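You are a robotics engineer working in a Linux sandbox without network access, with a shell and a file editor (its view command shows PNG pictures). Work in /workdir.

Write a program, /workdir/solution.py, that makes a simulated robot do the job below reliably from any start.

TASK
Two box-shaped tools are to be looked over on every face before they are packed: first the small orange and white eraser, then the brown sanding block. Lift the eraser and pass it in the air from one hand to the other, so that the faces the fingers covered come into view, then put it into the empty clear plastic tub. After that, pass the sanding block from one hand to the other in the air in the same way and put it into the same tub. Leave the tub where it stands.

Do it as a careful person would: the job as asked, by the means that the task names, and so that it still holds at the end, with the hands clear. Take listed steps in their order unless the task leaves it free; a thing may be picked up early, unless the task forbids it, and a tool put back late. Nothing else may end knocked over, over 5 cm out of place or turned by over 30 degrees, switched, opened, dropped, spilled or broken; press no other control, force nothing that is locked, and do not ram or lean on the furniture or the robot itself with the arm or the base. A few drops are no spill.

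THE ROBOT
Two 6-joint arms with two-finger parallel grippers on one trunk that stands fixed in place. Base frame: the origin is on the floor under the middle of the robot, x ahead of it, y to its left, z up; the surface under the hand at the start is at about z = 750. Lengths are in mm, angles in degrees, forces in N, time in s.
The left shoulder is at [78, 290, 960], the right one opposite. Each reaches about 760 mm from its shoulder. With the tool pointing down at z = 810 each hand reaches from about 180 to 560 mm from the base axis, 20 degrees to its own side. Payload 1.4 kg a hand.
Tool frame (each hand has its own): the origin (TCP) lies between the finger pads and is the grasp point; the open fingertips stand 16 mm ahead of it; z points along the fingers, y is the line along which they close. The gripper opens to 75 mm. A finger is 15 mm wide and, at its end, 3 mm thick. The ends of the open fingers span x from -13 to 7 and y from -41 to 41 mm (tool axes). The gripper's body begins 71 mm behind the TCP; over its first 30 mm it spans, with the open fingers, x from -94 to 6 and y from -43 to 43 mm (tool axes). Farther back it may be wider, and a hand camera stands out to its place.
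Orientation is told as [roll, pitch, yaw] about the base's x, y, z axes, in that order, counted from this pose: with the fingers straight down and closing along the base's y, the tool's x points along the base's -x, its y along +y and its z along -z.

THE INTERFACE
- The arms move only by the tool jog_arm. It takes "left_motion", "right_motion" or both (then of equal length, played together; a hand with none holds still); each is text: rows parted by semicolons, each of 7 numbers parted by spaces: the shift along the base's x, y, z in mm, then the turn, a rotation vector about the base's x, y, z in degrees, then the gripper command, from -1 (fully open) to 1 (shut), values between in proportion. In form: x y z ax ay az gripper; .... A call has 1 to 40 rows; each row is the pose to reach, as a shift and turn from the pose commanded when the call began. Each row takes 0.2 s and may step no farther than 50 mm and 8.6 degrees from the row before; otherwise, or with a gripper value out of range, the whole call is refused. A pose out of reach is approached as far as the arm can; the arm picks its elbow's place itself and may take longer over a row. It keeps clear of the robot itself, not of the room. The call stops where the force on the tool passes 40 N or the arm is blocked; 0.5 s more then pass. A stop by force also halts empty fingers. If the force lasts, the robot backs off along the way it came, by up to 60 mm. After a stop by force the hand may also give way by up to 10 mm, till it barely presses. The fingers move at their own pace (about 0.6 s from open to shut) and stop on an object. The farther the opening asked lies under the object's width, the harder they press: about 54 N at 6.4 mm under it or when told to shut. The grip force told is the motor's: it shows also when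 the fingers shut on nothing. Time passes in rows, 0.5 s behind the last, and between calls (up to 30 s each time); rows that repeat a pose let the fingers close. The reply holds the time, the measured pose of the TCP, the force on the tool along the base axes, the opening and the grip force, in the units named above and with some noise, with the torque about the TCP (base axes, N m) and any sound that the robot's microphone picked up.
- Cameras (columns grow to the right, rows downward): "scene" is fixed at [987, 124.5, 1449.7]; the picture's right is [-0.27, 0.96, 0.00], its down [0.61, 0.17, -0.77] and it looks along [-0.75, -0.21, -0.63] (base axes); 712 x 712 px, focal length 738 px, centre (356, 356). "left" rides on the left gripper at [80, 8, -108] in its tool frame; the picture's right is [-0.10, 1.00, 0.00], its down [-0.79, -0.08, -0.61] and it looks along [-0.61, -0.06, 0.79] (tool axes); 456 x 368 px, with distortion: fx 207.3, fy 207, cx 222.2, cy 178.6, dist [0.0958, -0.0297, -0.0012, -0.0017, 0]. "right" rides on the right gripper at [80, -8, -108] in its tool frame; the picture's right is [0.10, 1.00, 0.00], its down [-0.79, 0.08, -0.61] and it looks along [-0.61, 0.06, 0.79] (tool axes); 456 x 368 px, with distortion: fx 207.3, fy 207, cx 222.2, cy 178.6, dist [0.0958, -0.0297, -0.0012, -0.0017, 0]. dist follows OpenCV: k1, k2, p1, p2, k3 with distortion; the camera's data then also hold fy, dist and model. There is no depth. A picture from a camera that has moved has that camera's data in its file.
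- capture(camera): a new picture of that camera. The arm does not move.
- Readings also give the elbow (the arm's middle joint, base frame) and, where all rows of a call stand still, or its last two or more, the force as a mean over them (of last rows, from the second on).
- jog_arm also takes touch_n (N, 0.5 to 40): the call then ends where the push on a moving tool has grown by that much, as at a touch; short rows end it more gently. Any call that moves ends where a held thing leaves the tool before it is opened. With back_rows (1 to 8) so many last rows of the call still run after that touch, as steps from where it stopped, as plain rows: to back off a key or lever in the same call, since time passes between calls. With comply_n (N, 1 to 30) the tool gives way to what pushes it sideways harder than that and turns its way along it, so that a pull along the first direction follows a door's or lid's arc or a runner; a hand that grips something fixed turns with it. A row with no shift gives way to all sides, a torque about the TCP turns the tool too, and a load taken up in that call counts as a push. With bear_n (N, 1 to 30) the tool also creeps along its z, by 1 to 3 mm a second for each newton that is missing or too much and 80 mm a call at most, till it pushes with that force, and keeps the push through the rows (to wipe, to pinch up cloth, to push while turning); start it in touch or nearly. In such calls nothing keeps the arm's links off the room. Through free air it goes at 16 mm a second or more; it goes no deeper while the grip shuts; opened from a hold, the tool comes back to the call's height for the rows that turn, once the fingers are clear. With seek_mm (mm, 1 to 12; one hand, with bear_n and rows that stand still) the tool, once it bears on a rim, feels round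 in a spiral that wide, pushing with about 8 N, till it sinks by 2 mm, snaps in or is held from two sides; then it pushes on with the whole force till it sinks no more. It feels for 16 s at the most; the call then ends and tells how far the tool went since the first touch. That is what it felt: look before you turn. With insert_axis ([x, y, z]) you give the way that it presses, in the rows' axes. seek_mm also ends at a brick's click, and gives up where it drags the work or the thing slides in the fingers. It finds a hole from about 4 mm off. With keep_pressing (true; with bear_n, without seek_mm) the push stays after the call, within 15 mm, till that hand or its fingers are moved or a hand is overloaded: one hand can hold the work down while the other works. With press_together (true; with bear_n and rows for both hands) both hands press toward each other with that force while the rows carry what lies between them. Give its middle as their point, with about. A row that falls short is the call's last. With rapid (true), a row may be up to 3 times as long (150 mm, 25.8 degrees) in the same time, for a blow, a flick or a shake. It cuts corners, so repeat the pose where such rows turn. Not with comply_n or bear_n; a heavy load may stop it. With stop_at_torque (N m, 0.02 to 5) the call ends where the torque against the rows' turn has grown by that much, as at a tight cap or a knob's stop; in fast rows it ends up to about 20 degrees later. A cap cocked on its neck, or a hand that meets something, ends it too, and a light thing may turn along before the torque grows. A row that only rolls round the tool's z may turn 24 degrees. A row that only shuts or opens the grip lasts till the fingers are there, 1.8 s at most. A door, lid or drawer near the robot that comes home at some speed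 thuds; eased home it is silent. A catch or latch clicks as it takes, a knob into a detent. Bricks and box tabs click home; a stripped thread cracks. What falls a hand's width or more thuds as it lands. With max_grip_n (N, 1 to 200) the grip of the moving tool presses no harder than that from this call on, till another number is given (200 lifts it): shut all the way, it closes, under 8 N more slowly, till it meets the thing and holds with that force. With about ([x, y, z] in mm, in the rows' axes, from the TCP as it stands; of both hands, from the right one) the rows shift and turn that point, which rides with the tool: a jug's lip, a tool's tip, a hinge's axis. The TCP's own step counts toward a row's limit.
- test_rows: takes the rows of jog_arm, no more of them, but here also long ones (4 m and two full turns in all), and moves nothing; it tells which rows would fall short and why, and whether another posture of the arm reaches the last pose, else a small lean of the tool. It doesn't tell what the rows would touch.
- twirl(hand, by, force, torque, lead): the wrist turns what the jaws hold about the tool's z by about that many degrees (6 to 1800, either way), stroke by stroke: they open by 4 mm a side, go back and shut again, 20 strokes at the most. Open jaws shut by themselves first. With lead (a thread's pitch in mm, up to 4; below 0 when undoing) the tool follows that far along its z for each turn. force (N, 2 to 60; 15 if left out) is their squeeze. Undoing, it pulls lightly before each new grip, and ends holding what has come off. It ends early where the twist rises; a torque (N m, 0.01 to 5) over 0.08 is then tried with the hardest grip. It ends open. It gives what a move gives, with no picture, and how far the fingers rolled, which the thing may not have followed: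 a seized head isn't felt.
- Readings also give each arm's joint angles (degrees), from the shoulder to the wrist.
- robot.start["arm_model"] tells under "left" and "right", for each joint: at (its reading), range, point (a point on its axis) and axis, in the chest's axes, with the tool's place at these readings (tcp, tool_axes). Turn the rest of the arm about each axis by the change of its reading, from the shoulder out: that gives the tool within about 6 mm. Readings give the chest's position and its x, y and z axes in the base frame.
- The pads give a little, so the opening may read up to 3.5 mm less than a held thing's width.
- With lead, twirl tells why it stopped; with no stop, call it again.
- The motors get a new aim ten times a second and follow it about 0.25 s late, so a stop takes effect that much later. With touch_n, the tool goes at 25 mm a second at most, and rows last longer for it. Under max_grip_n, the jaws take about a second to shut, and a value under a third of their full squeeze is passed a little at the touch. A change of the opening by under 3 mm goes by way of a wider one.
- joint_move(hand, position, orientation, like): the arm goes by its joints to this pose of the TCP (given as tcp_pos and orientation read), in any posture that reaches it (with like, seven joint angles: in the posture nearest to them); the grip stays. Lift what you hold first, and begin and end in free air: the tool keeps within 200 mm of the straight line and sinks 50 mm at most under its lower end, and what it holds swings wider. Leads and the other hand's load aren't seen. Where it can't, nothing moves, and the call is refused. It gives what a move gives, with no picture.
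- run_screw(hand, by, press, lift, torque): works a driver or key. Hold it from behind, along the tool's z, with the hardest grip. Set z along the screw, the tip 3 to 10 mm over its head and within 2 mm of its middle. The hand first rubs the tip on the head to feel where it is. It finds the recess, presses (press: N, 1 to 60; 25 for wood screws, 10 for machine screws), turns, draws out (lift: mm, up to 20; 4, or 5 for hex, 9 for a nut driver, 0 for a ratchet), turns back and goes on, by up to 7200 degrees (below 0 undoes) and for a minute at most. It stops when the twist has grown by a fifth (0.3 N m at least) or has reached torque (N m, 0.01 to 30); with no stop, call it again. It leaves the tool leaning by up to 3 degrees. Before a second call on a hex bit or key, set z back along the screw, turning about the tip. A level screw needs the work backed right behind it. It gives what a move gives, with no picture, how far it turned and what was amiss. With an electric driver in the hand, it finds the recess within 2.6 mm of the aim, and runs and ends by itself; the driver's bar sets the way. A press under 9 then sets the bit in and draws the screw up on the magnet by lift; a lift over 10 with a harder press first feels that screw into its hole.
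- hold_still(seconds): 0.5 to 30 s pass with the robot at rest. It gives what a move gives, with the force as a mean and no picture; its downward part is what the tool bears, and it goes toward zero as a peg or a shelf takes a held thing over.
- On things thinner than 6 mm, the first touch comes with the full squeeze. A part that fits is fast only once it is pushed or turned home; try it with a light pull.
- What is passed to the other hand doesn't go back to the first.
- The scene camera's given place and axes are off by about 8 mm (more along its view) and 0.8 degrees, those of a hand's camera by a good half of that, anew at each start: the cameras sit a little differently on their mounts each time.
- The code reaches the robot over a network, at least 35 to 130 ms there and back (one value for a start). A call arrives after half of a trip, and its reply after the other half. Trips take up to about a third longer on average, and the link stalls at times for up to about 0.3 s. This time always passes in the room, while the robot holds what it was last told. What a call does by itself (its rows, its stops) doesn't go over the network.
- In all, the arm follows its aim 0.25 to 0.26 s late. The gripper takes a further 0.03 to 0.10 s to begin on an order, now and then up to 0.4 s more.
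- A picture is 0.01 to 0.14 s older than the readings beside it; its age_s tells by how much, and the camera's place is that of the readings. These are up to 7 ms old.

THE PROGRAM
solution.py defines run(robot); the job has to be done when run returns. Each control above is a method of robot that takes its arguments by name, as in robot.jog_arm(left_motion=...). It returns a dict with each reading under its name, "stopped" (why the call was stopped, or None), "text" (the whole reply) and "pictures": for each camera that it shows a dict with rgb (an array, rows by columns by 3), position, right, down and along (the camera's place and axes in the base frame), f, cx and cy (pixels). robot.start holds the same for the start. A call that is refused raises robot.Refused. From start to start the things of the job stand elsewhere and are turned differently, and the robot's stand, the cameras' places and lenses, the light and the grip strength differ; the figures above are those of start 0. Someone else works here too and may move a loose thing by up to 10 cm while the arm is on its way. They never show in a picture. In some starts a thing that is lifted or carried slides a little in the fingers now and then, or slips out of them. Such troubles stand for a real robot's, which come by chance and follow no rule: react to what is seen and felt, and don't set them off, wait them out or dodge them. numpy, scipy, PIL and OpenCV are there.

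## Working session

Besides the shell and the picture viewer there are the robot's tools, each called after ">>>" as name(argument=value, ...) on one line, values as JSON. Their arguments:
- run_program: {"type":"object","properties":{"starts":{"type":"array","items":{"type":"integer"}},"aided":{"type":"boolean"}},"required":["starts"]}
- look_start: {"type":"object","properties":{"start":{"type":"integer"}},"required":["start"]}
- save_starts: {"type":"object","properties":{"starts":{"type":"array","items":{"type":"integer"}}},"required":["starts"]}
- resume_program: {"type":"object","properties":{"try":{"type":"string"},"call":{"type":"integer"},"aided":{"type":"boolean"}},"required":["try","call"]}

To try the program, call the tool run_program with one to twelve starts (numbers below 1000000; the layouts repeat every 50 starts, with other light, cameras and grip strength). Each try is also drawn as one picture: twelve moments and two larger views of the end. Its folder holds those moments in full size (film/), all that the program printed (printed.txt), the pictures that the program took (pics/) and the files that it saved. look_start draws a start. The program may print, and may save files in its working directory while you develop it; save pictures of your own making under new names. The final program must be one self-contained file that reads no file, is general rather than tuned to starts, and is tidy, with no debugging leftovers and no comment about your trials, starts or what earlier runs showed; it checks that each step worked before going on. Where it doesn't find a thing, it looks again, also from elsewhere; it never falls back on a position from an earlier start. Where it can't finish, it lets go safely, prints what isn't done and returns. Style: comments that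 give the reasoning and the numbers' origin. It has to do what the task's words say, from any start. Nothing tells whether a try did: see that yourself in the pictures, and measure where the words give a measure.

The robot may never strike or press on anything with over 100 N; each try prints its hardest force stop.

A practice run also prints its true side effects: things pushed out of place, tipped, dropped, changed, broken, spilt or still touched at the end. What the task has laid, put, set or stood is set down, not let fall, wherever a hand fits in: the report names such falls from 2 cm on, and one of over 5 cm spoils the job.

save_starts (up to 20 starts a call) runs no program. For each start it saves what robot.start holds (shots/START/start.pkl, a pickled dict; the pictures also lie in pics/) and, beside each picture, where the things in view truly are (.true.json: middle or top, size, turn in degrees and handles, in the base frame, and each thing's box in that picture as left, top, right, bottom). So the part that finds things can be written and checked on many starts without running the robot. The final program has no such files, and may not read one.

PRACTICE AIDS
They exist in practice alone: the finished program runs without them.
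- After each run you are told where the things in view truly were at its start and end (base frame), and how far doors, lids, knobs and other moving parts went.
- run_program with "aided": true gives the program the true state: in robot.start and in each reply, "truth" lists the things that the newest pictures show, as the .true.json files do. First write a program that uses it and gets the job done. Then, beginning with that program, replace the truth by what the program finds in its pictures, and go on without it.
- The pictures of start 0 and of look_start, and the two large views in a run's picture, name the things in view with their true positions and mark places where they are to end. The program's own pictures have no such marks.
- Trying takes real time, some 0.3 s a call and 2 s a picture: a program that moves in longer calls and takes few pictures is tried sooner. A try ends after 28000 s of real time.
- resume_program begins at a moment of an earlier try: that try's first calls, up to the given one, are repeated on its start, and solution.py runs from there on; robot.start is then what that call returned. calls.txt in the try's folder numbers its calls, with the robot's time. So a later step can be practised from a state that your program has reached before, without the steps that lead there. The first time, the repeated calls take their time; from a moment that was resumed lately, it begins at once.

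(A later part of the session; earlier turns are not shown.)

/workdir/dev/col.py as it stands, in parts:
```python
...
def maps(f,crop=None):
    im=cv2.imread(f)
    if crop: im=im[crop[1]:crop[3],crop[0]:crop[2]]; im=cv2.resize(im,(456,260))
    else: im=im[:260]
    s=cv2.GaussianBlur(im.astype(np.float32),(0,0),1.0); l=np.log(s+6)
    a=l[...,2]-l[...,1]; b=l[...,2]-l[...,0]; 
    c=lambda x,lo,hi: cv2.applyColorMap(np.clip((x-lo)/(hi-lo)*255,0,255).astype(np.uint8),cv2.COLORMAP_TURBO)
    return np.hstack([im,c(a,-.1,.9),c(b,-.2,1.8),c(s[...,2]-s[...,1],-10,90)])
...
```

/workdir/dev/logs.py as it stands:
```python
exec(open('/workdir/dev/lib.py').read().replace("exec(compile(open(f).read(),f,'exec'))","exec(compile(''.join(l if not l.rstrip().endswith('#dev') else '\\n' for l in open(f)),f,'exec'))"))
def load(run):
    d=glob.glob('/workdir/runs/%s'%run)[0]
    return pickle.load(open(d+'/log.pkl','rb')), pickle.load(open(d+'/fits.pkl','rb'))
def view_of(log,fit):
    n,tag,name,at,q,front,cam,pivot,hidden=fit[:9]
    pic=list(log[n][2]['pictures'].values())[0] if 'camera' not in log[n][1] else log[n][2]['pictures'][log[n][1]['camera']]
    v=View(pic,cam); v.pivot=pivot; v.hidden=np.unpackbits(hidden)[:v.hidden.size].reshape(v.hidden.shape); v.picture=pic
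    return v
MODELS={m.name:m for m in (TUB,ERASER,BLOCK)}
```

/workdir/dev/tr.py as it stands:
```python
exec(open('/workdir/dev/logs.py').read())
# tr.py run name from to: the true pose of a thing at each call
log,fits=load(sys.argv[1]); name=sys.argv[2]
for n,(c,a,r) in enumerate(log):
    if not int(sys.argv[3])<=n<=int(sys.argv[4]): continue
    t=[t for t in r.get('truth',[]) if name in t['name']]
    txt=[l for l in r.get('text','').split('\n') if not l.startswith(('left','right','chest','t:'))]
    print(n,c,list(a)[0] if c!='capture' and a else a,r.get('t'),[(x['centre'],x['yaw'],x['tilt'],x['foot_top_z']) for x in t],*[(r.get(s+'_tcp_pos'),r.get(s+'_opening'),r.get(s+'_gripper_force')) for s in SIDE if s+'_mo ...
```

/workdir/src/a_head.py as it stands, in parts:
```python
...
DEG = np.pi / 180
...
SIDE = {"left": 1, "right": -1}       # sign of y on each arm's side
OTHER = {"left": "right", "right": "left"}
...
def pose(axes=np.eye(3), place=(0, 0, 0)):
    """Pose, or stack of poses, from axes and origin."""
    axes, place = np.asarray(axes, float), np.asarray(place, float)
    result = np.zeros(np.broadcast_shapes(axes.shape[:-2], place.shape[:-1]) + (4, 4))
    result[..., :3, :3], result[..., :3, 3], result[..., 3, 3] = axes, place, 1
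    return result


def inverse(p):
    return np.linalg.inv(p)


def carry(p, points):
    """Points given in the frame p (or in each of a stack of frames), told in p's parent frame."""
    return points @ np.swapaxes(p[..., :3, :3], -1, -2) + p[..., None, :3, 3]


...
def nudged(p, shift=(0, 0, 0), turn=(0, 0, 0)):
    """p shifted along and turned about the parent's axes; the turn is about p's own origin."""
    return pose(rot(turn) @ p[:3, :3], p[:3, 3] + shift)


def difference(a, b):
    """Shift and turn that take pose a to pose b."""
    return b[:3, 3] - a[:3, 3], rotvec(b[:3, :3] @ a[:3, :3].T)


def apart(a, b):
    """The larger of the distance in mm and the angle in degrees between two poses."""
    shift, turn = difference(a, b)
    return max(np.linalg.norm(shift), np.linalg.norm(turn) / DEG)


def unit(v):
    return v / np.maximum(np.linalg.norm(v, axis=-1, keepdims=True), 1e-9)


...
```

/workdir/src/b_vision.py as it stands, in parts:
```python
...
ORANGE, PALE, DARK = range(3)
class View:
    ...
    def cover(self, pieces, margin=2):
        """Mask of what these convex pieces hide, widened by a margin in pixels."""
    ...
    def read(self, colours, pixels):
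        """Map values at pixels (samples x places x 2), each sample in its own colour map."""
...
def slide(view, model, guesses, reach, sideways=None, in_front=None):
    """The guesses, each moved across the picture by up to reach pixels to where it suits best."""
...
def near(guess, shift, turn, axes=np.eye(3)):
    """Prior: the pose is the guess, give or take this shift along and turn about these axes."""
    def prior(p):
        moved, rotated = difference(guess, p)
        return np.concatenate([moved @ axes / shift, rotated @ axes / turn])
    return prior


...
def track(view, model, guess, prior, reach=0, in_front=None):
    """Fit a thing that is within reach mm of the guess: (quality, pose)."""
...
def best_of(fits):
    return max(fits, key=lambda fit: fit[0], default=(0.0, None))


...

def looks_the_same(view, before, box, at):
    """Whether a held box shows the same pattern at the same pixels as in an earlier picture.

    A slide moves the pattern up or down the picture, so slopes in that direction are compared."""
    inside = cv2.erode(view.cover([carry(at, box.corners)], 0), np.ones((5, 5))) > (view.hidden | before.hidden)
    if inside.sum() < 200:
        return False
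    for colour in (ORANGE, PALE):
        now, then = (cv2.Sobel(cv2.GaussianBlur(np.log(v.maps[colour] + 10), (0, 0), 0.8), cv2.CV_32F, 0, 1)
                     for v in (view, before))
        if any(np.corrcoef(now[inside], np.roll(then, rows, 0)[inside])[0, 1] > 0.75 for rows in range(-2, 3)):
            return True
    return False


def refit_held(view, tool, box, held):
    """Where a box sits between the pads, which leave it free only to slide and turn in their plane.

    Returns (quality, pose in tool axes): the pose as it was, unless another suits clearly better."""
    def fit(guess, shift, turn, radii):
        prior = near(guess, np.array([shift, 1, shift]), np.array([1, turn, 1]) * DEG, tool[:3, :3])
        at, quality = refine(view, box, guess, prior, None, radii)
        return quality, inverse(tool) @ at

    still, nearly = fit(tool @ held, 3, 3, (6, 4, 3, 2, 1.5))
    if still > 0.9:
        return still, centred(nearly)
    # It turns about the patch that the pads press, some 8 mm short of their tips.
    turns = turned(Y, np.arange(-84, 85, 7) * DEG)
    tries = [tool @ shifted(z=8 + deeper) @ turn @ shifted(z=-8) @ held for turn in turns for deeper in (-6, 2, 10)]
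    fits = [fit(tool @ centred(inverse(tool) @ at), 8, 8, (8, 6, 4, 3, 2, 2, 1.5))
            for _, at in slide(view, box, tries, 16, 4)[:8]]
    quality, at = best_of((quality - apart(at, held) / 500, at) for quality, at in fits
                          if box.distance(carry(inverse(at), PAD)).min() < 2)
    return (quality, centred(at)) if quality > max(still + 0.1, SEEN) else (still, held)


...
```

View /workdir/dev/a.jpg

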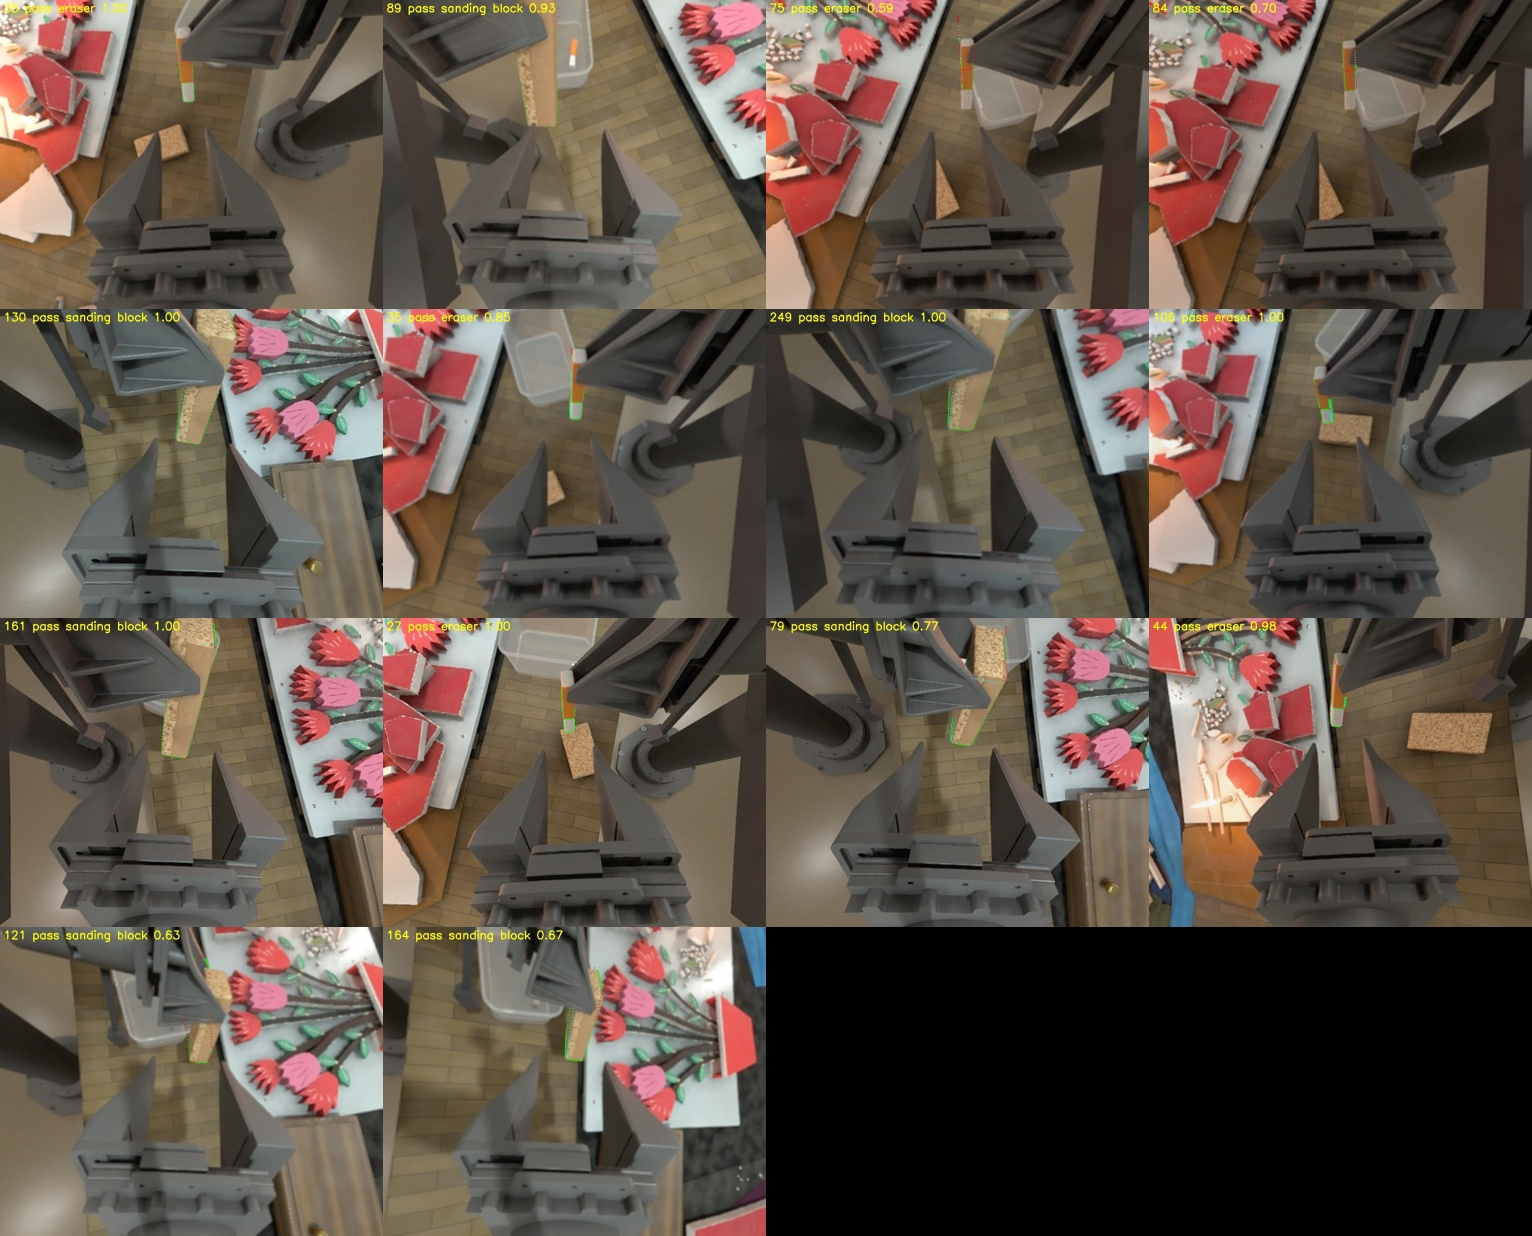

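```bash
cd /workdir; python3 - <<'E'
p='src/b_vision.py'; s=open(p).read()
s=s.replace('''def looks_the_same(view, before, box, at):''','''def find_offered(view, box, guess, in_front):
    """Fit a box that the other hand holds out, up to 70 mm from the guess: (quality, pose)."""
    sight = unit(guess[:3, 3] - view.camera[:3, 3])
    tries = [nudged(guess, depth * sight, angle * DEG * sight) for depth in range(-60, 61, 20) for angle in (-7, 0, 7)]
    starts = [at for _, at in slide(view, box, tries, 60, in_front=in_front)[:6]]
    return best_of(track(view, box, at, near(pose(guess[:3, :3], at[:3, 3]), 20, 6 * DEG), 0, in_front)
                   for at in starts)


def looks_the_same(view, before, box, at):''')
open(p,'w').write(s)
E
cat > dev/t_offer.py <<'E'
exec(open('/workdir/dev/logs.py').read())
import time
np.set_printoptions(precision=0,suppress=True,linewidth=200)
rng=np.random.default_rng(0)
for run in sorted(sum((glob.glob('/workdir/runs/'+a) for a in sys.argv[1:]),[])):
    try: log,fits=load(run.split('/')[-1])
    except Exception as e: continue
    for f in fits:
        if f[1]!='pass' or len(f)<10 or f[9] is None: continue
        n=f[0]; r=log[n][2]; t=[t for t in r.get('truth',[]) if f[2] in t['name']]
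        c=np.array(t[0]['centre']) if t else f[3][:3,3]
        v=view_of(log,f); v.aloft=True; box=MODELS[f[2]]; t0=time.time()
        q0,ref=find_offered(v,box,f[9],f[5]); out=[]
        sg=SIDE[OTHER[log[n][1]['camera']]]
        for k in (-60,-30,30,60):
            g=pose(f[9][:3,:3],ref[:3,3]+k*np.array([.6,.2*sg,-.77])+rng.normal(0,8,3))
            q,at=find_offered(v,box,g,f[5]); out.append('%.2f/%.0f'%(q,np.linalg.norm(at[:3,3]-ref[:3,3])))
        print(run[-11:],n,f[2][:6],'was %.2f now %.2f'%(f[4],q0),'seen-true',ref[:3,3]-c,'turn',difference(f[9],ref)[1]/DEG,*out,'%.1fs'%((time.time()-t0)/5),flush=True)
E
python3 dev/t_offer.py '01[34]_*'
```

```text
/013_start1 20 eraser was 1.00 now 1.00 seen-true [-2.  3.  2.] turn [-3. -1.  0.] 1.00/2 1.00/4 1.00/1 1.00/1 1.3s
/013_start1 62 sandin was 1.00 now 0.98 seen-true [4. 1. 4.] turn [ 6.  1. -2.] 0.98/0 0.98/0 0.98/0 0.98/0 1.1s
/013_start2 35 eraser was 1.00 now 1.00 seen-true [ 2. -5. 11.] turn [ 0. -1. -1.] 1.00/0 1.00/2 1.00/0 1.00/4 1.2s
/013_start2 89 sandin was 0.93 now 1.00 seen-true [-2.  7.  1.] turn [-1. -0.  3.] 0.44/83 1.00/7 1.00/0 1.00/0 1.2s
013_start28 75 eraser was 0.59 now 0.98 seen-true [-2. -6. -4.] turn [ 5. -4. -3.] 0.97/9 0.98/1 0.97/2 0.98/2 1.4s
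013_start28 84 eraser was 0.70 now 0.95 seen-true [-2. -3.  1.] turn [ 1. -1. -3.] 0.44/100 0.95/0 0.95/2 0.95/1 1.4s
013_start28 130 sandin was 1.00 now 1.00 seen-true [ 7.  6. -1.] turn [-0.  4. -4.] 1.00/1 1.00/1 1.00/1 1.00/1 1.2s
014_start23 124 eraser was 0.95 now 0.89 seen-true [-6.  3.  5.] turn [-5. -5.  1.] 0.39/90 0.87/0 0.99/13 0.69/13 1.5s
014_start23 193 sandin was 1.00 now 1.00 seen-true [ 3.  4. -5.] turn [ 2.  2. -2.] 1.00/0 1.00/0 1.00/0 1.00/0 1.0s
014_start25 35 eraser was 0.85 now 1.00 seen-true [-9.  1. 16.] turn [-2. -7. -5.] 0.51/131 1.00/1 1.00/2 1.00/1 1.3s
014_start25 249 sandin was 1.00 now 1.00 seen-true [2. 4. 1.] turn [-2.  3.  1.] 1.00/7 1.00/4 1.00/3 1.00/0 1.2s
014_start28 64 eraser was 0.94 now 0.93 seen-true [-4.  4. 14.] turn [-5. -3. -2.] 0.70/14 0.89/29 0.95/11 0.97/9 1.1s
014_start28 120 sandin was 1.00 now 1.00 seen-true [8. 4. 3.] turn [ 3.  2. -2.] 1.00/0 1.00/0 1.00/0 1.00/0 1.0s
014_start37 106 eraser was 1.00 now 1.00 seen-true [ 6. -5.  4.] turn [-10.  -1.  -1.] 1.00/3 1.00/6 1.00/7 1.00/5 1.2s
014_start37 161 sandin was 1.00 now 1.00 seen-true [11. -8.  2.] turn [-2.  4. -4.] 1.00/0 1.00/0 1.00/0 1.00/0 1.0s
/014_start4 27 eraser was 1.00 now 1.00 seen-true [-6.  2.  4.] turn [-4. -5. -1.] 1.00/5 1.00/1 1.00/1 1.00/2 1.3s
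/014_start4 79 sandin was 0.77 now 1.00 seen-true [-0. -1. -9.] turn [ 2.  4. -3.] 1.00/0 1.00/0 1.00/0 1.00/0 1.3s
/014_start6 44 eraser was 0.98 now 1.00 seen-true [-13.   7.  24.] turn [ 1. -7. -7.] 1.00/4 1.00/1 1.00/1 1.00/1 1.1s
/014_start6 103 sandin was 0.58 now 1.00 seen-true [-1.  7. -4.] turn [5. 4. 1.] 1.00/0 1.00/0 1.00/0 1.00/0 1.1s
/014_start6 112 sandin was 0.59 now 1.00 seen-true [-1.  7. -4.] turn [5. 4. 0.] 1.00/0 1.00/0 1.00/0 1.00/0 1.0s
/014_start6 121 sandin was 0.63 now 1.00 seen-true [-1.  6. -3.] turn [ 5.  4. -0.] 1.00/0 1.00/0 1.00/0 1.00/0 1.0s
/014_start6 133 sandin was 0.64 now 1.00 seen-true [-2.  7. -4.] turn [4. 4. 1.] 1.00/0 1.00/0 1.00/0 1.00/0 1.4s
/014_start6 151 sandin was 0.53 now 0.98 seen-true [-2.  7. -5.] turn [ 0. -2.  5.] 0.98/0 0.98/0 0.98/0 0.99/0 1.7s
/014_start6 164 sandin was 0.67 now 0.93 seen-true [-1.  7. -6.] turn [ 1.  4. -0.] 0.96/0 0.96/4 0.98/6 0.98/6 1.7s
```

```bash
cd /workdir; python3 - <<'E'
import glob,cv2,numpy as np
def g(r,a,b): return [f for f in sorted(glob.glob('runs/%s/v*.jpg'%r)) if a<=int(f.split('_')[-2])<=b and f.split('_')[-1][:-4] in ('load','same')]
fs=g('014_start25',257,270)+g('014_start6',175,183)
ims=[cv2.imread(f)[0:480,250:670] for f in fs]
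for im,f in zip(ims,fs): cv2.putText(im,f[9:17]+f.split('/')[-1][4:-4],(4,470),0,.6,(0,255,255),2)
while len(ims)%4: ims.append(ims[0]*0)
cv2.imwrite('dev/a.jpg',np.vstack([np.hstack(ims[i:i+4]) for i in range(0,len(ims),4)]))
E
python3 dev/tr.py 014_start25 sanding 257 269 | cut -c1-170
```

```text
257 jog_arm right_motion 558.0 [([455.0, -204.0, 960.0], 60.0, 84, [895.0, 1024.0])] ([445.5, -226.3, 929.9], 29.1, 50.5) 
258 capture {'camera': 'right'} None [([455.0, -204.0, 960.0], 60.0, 84, [895.0, 1024.0])]  taken
259 jog_arm left_motion 559.3 [([455.0, -204.0, 960.0], 60.0, 84, [895.0, 1024.0])] ([451.3, -193.3, 995.3], 75.1, 0.1) 
260 jog_arm left_motion 561.0 [([454.0, -203.0, 957.0], 59.0, 83, [893.0, 1021.0])] ([385.6, -178.8, 974.0], 75.1, 0.1) 
261 jog_arm left_motion 567.0 [([459.0, -203.0, 951.0], 60.0, 83, [887.0, 1016.0])] ([299.3, 460.1, 983.3], 75.1, 0.0) 
262 capture {'camera': 'right'} None [([459.0, -203.0, 951.0], 60.0, 83, [887.0, 1016.0])]  taken
263 jog_arm right_motion 573.6 [([556.0, 46.0, 912.0], 138.0, 115, [865.0, 958.0])] ([581.4, 18.3, 929.7], 29.3, 50.2) 
264 capture {'camera': 'right'} None [([556.0, 46.0, 912.0], 138.0, 115, [865.0, 958.0])]  taken
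265 hold_still seconds 576.7 [([557.0, 46.0, 912.0], 139.0, 114, [865.0, 959.0])] 
266 jog_arm right_motion 580.9 [([383.0, -459.0, 966.0], 178.0, 90, [934.0, 999.0])] ([424.3, -460.8, 975.5], 29.3, 50.1) 
267 capture {'camera': 'scene'} None [([383.0, -459.0, 966.0], 178.0, 90, [934.0, 999.0])]  taken
268 capture {'camera': 'right'} None [([383.0, -459.0, 966.0], 178.0, 90, [934.0, 999.0])]  taken
269 hold_still seconds 584.2 [([383.0, -459.0, 966.0], 178.0, 90, [934.0, 999.0])] 
```

View /workdir/dev/a.jpg

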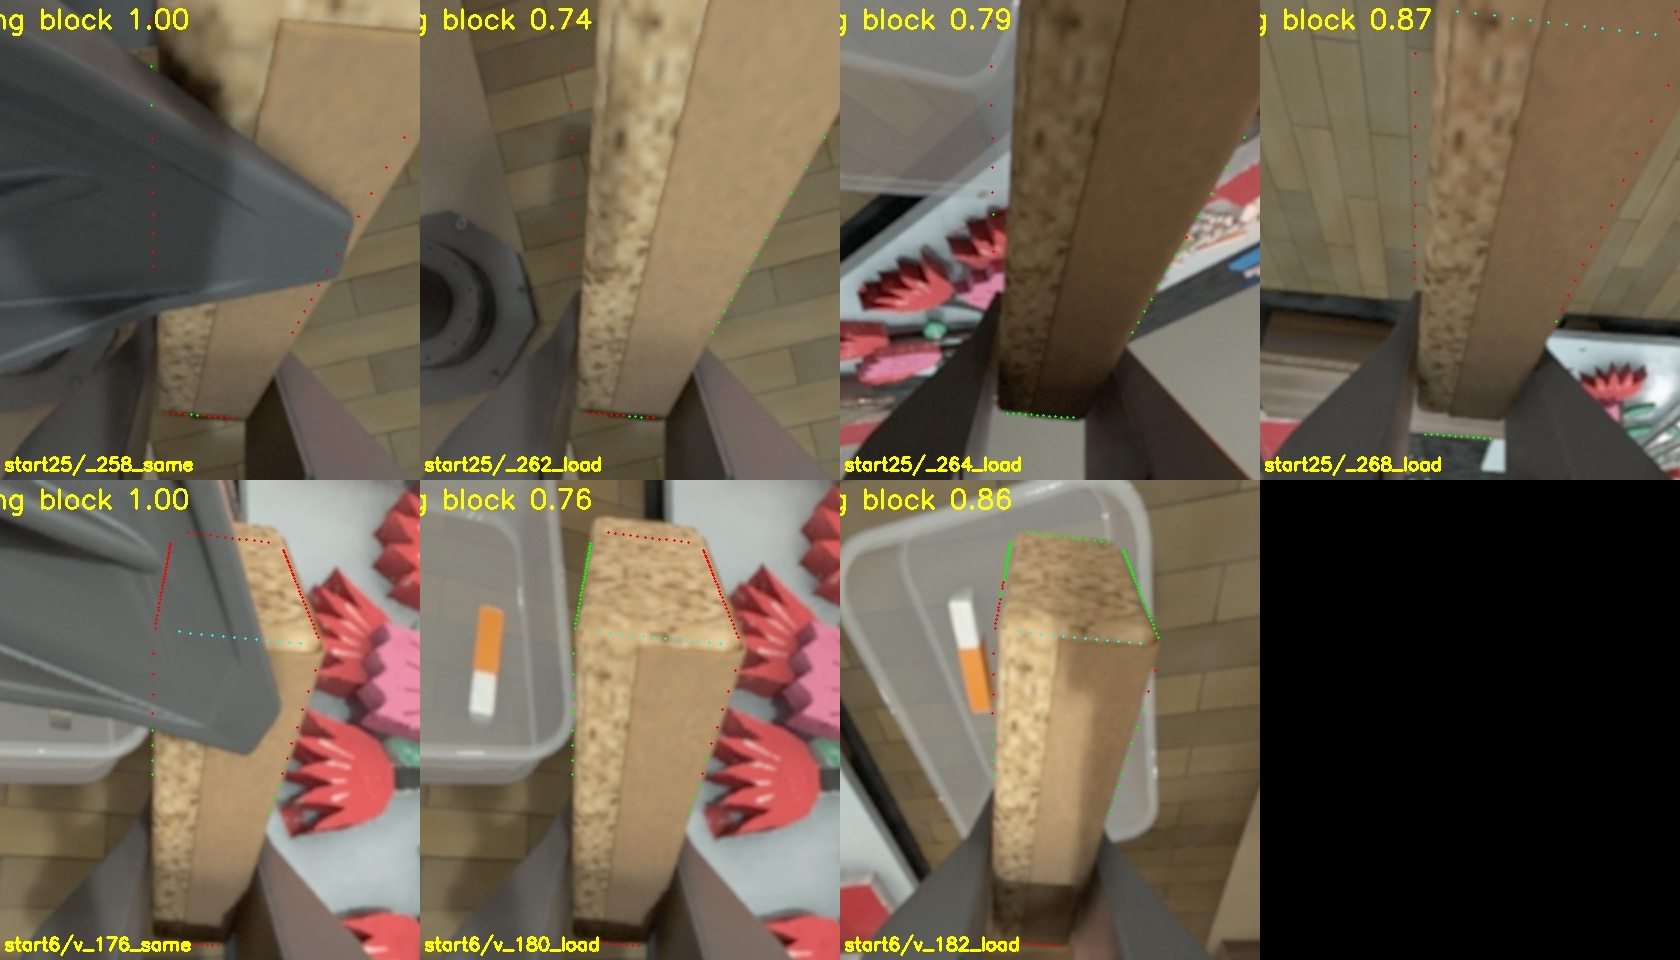

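```bash
cd /workdir; python3 - <<'E'
p='src/b_vision.py'; s=open(p).read()
a=s.index('def looks_the_same'); b=s.index('def refit_held')
s=s[:a]+'''def looks_the_same(view, before, box, at):
    """Whether patches of a held box's grain lie at the same pixels as in an earlier picture."""
    half, reach = 8, 12
    inside = (view.cover([carry(at, box.corners)], 0) > view.hidden).astype(np.uint8)
    inside = cv2.erode(inside, np.ones((2 * half - 1,) * 2), borderValue=0)
    # The logarithm, less its local mean, does not depend on the light.
    logs = (np.log(265 - v.maps[DARK]) for v in (view, before))
    now, then = (cv2.copyMakeBorder(v - cv2.GaussianBlur(v, (0, 0), 2), *4 * [reach + half], cv2.BORDER_CONSTANT)
                 for v in logs)
    spots = cv2.goodFeaturesToTrack(then[reach + half:-reach - half, reach + half:-reach - half], 40, 0.1, half,
                                    mask=inside, blockSize=half)
    moves = []
    for u, v in [] if spots is None else spots[:, 0].astype(int):
        window = np.s_[v:v + 2 * (reach + half), u:u + 2 * (reach + half)]
        patch = then[window][reach:-reach, reach:-reach]
        _, best, _, where = cv2.minMaxLoc(cv2.matchTemplate(now[window], patch, cv2.TM_CCOEFF_NORMED))
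        if best > 0.7:
            moves.append(abs(where[1] - reach))
    looks_the_same.moves = (0 if spots is None else len(spots), sorted(moves)) #dev
    # A slide moves the grain up or down the picture, by two or more pixels for each mm.
    return len(moves) >= 5 and np.percentile(moves, 80) <= 4


'''+s[b:]
open(p,'w').write(s)
E
cat > dev/t_same.py <<'E'
exec(open('/workdir/dev/logs.py').read().replace("if not l.rstrip().endswith('#dev')","if 'same.moves' in l or not l.rstrip().endswith('#dev')"))
for run in sorted(sum((glob.glob('/workdir/runs/'+a) for a in sys.argv[1:]),[])):
    log,fits=load(run.split('/')[-1]); ref={}
    for f in fits:
        if f[1] not in('load','same'): continue
        side=log[f[0]][1]['camera']; v=view_of(log,f); box=MODELS[f[2]]
        closed=log[f[0]-1][0]=='jog_arm' and log[f[0]-1][1].get(side+'_motion','').startswith('0.00 0.00 0.00 0.00 0.00 0.00 1.00')
        if closed or side not in ref: ref[side]=v; continue
        tool,before=f[9]; same=looks_the_same(v,ref[side],box,tool@before); k,m=looks_the_same.moves
        print(run[-11:],f[0],f[2][:6],side[0],'SAME' if same else 'diff','old',f[1],'%.2f'%f[4],'moved %.0f'%apart(before,inverse(tool)@f[3]),k,len(m),np.percentile(m,[20,50,80]).round(0) if m else '')
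        if not same: ref[side]=v
E
python3 dev/t_same.py '01[34]_*' | grep sandin
```

```text
/013_start1 57 sandin l diff old load 0.94 moved 0 15 0 
/013_start1 59 sandin l SAME old load 0.68 moved 0 40 37 [0. 0. 0.]
/013_start1 73 sandin r diff old load 0.79 moved 0 8 0 
/013_start1 75 sandin r SAME old load 0.73 moved 0 40 35 [0. 0. 0.]
/013_start1 77 sandin r SAME old load 0.85 moved 0 40 36 [0. 0. 0.]
/013_start1 79 sandin r SAME old load 0.88 moved 0 40 33 [0. 0. 0.]
/013_start2 84 sandin l diff old load 0.73 moved 0 11 0 
/013_start2 86 sandin l SAME old load 0.77 moved 0 40 36 [0. 0. 0.]
/013_start2 104 sandin r diff old load 0.94 moved 0 12 0 
/013_start2 106 sandin r SAME old load 0.80 moved 0 22 19 [0. 0. 0.]
/013_start2 110 sandin r diff old load 0.83 moved 7 22 16 [ 9. 10. 12.]
/013_start2 113 sandin r SAME old load 0.83 moved 0 26 26 [0. 0. 0.]
/013_start2 115 sandin r SAME old load 0.82 moved 0 26 25 [0. 0. 0.]
/013_start2 120 sandin r SAME old load 0.76 moved 0 26 25 [0. 0. 0.]
/013_start2 124 sandin r SAME old load 0.81 moved 0 26 25 [0. 0. 0.]
/013_start2 128 sandin r SAME old load 0.93 moved 13 26 25 [0. 0. 0.]
/013_start2 131 sandin r SAME old load 0.84 moved 0 25 24 [0. 0. 0.]
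/013_start2 133 sandin r SAME old load 0.79 moved 0 25 25 [0. 0. 0.]
/013_start2 136 sandin r SAME old load 0.86 moved 0 25 25 [0. 0. 0.]
/013_start2 138 sandin r SAME old load 0.90 moved 0 25 25 [0. 0. 0.]
013_start28 125 sandin l diff old load 0.87 moved 0 9 0 
013_start28 127 sandin l SAME old load 0.74 moved 0 40 38 [0. 0. 0.]
013_start28 141 sandin r diff old load 0.89 moved 0 10 0 
013_start28 143 sandin r SAME old load 0.78 moved 0 28 21 [0. 0. 0.]
013_start28 146 sandin r SAME old load 0.88 moved 0 28 18 [0. 0. 0.]
013_start28 150 sandin r SAME old load 0.79 moved 0 28 18 [0. 0. 0.]
013_start28 153 sandin r SAME old load 0.75 moved 0 28 17 [0. 0. 0.]
014_start23 188 sandin l SAME old load 0.87 moved 0 40 40 [0. 0. 0.]
014_start23 190 sandin l SAME old load 0.99 moved 1 40 32 [0. 0. 0.]
014_start23 206 sandin r SAME old load 0.85 moved 0 31 25 [0. 0. 1.]
014_start23 208 sandin r SAME old load 0.82 moved 0 31 22 [0. 0. 1.]
014_start23 210 sandin r SAME old load 0.86 moved 0 31 23 [0. 0. 1.]
014_start23 213 sandin r SAME old load 0.88 moved 0 31 22 [0. 0. 1.]
014_start25 244 sandin l SAME old load 0.75 moved 0 40 40 [0. 0. 0.]
014_start25 246 sandin l SAME old load 0.87 moved 0 40 38 [0. 0. 0.]
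014_start25 262 sandin r diff old load 0.74 moved 0 16 6 [ 6.  8. 10.]
014_start25 264 sandin r SAME old load 0.79 moved 0 33 22 [0. 0. 0.]
014_start25 268 sandin r SAME old load 0.87 moved 8 33 27 [0. 0. 0.]
014_start28 115 sandin l SAME old load 0.87 moved 0 40 40 [0. 0. 0.]
014_start28 117 sandin l SAME old load 0.67 moved 0 40 37 [0. 0. 0.]
014_start28 136 sandin r SAME old load 0.89 moved 0 15 11 [0. 0. 0.]
014_start28 138 sandin r SAME old load 0.75 moved 0 15 11 [0. 0. 0.]
014_start28 142 sandin r SAME old load 0.76 moved 0 15 12 [0. 0. 0.]
014_start28 144 sandin r SAME old load 0.88 moved 0 15 12 [0. 0. 0.]
014_start37 156 sandin l SAME old load 0.86 moved 0 40 40 [0. 0. 0.]
014_start37 158 sandin l SAME old load 0.96 moved 1 40 38 [0. 0. 0.]
014_start37 181 sandin r diff old load 0.98 moved 3 40 19 [ 5. 10. 12.]
014_start37 183 sandin r SAME old load 0.84 moved 0 40 39 [0. 0. 0.]
014_start37 185 sandin r SAME old load 0.81 moved 0 40 37 [0. 0. 0.]
014_start37 187 sandin r SAME old load 0.83 moved 0 40 36 [0. 0. 0.]
/014_start4 74 sandin l SAME old load 0.94 moved 1 40 40 [0. 0. 0.]
/014_start4 76 sandin l SAME old load 0.87 moved 0 40 35 [0. 0. 0.]
/014_start4 97 sandin r diff old load 0.93 moved 1 5 2 [0. 0. 0.]
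/014_start4 99 sandin r SAME old load 0.89 moved 0 40 38 [0. 0. 0.]
/014_start4 105 sandin r SAME old load 0.97 moved 2 40 39 [0. 0. 0.]
/014_start4 110 sandin r SAME old load 0.99 moved 0 40 38 [0. 0. 0.]
/014_start4 112 sandin r SAME old load 0.84 moved 0 40 35 [0. 0. 0.]
/014_start4 115 sandin r SAME old load 0.95 moved 0 40 37 [0. 0. 0.]
/014_start4 117 sandin r SAME old load 0.93 moved 0 40 38 [0. 0. 0.]
/014_start4 121 sandin r SAME old load 0.96 moved 1 40 38 [0. 0. 0.]
/014_start6 98 sandin l SAME old load 0.94 moved 1 40 40 [0. 0. 0.]
/014_start6 100 sandin l SAME old load 0.75 moved 0 40 40 [0. 0. 0.]
/014_start6 108 sandin l SAME old load 0.47 moved 0 40 40 [0. 0. 0.]
/014_start6 110 sandin l SAME old load 0.75 moved 0 40 40 [0. 0. 0.]
/014_start6 117 sandin l SAME old load 0.41 moved 0 40 40 [0. 0. 0.]
/014_start6 119 sandin l SAME old load 0.72 moved 0 40 40 [0. 0. 0.]
/014_start6 129 sandin l SAME old load 0.47 moved 0 40 40 [0. 0. 0.]
/014_start6 131 sandin l SAME old load 0.75 moved 0 40 40 [0. 0. 0.]
/014_start6 147 sandin l diff old load 0.45 moved 0 40 40 [5. 8. 9.]
/014_start6 149 sandin l SAME old load 0.78 moved 0 40 40 [3. 4. 4.]
/014_start6 156 sandin l diff old load 0.48 moved 0 40 40 [5. 7. 8.]
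/014_start6 158 sandin l diff old load 0.79 moved 21 40 0 
/014_start6 160 sandin l SAME old load 0.83 moved 0 40 40 [0. 0. 0.]
/014_start6 162 sandin l SAME old load 0.88 moved 0 40 39 [0. 0. 0.]
/014_start6 180 sandin r SAME old load 0.76 moved 0 17 10 [0. 0. 0.]
/014_start6 182 sandin r SAME old load 0.86 moved 0 17 5 [3. 3. 4.]
/014_start6 186 sandin r SAME old load 0.87 moved 0 17 5 [3. 3. 4.]
/014_start6 189 sandin r SAME old load 0.87 moved 0 17 5 [3. 3. 4.]
```

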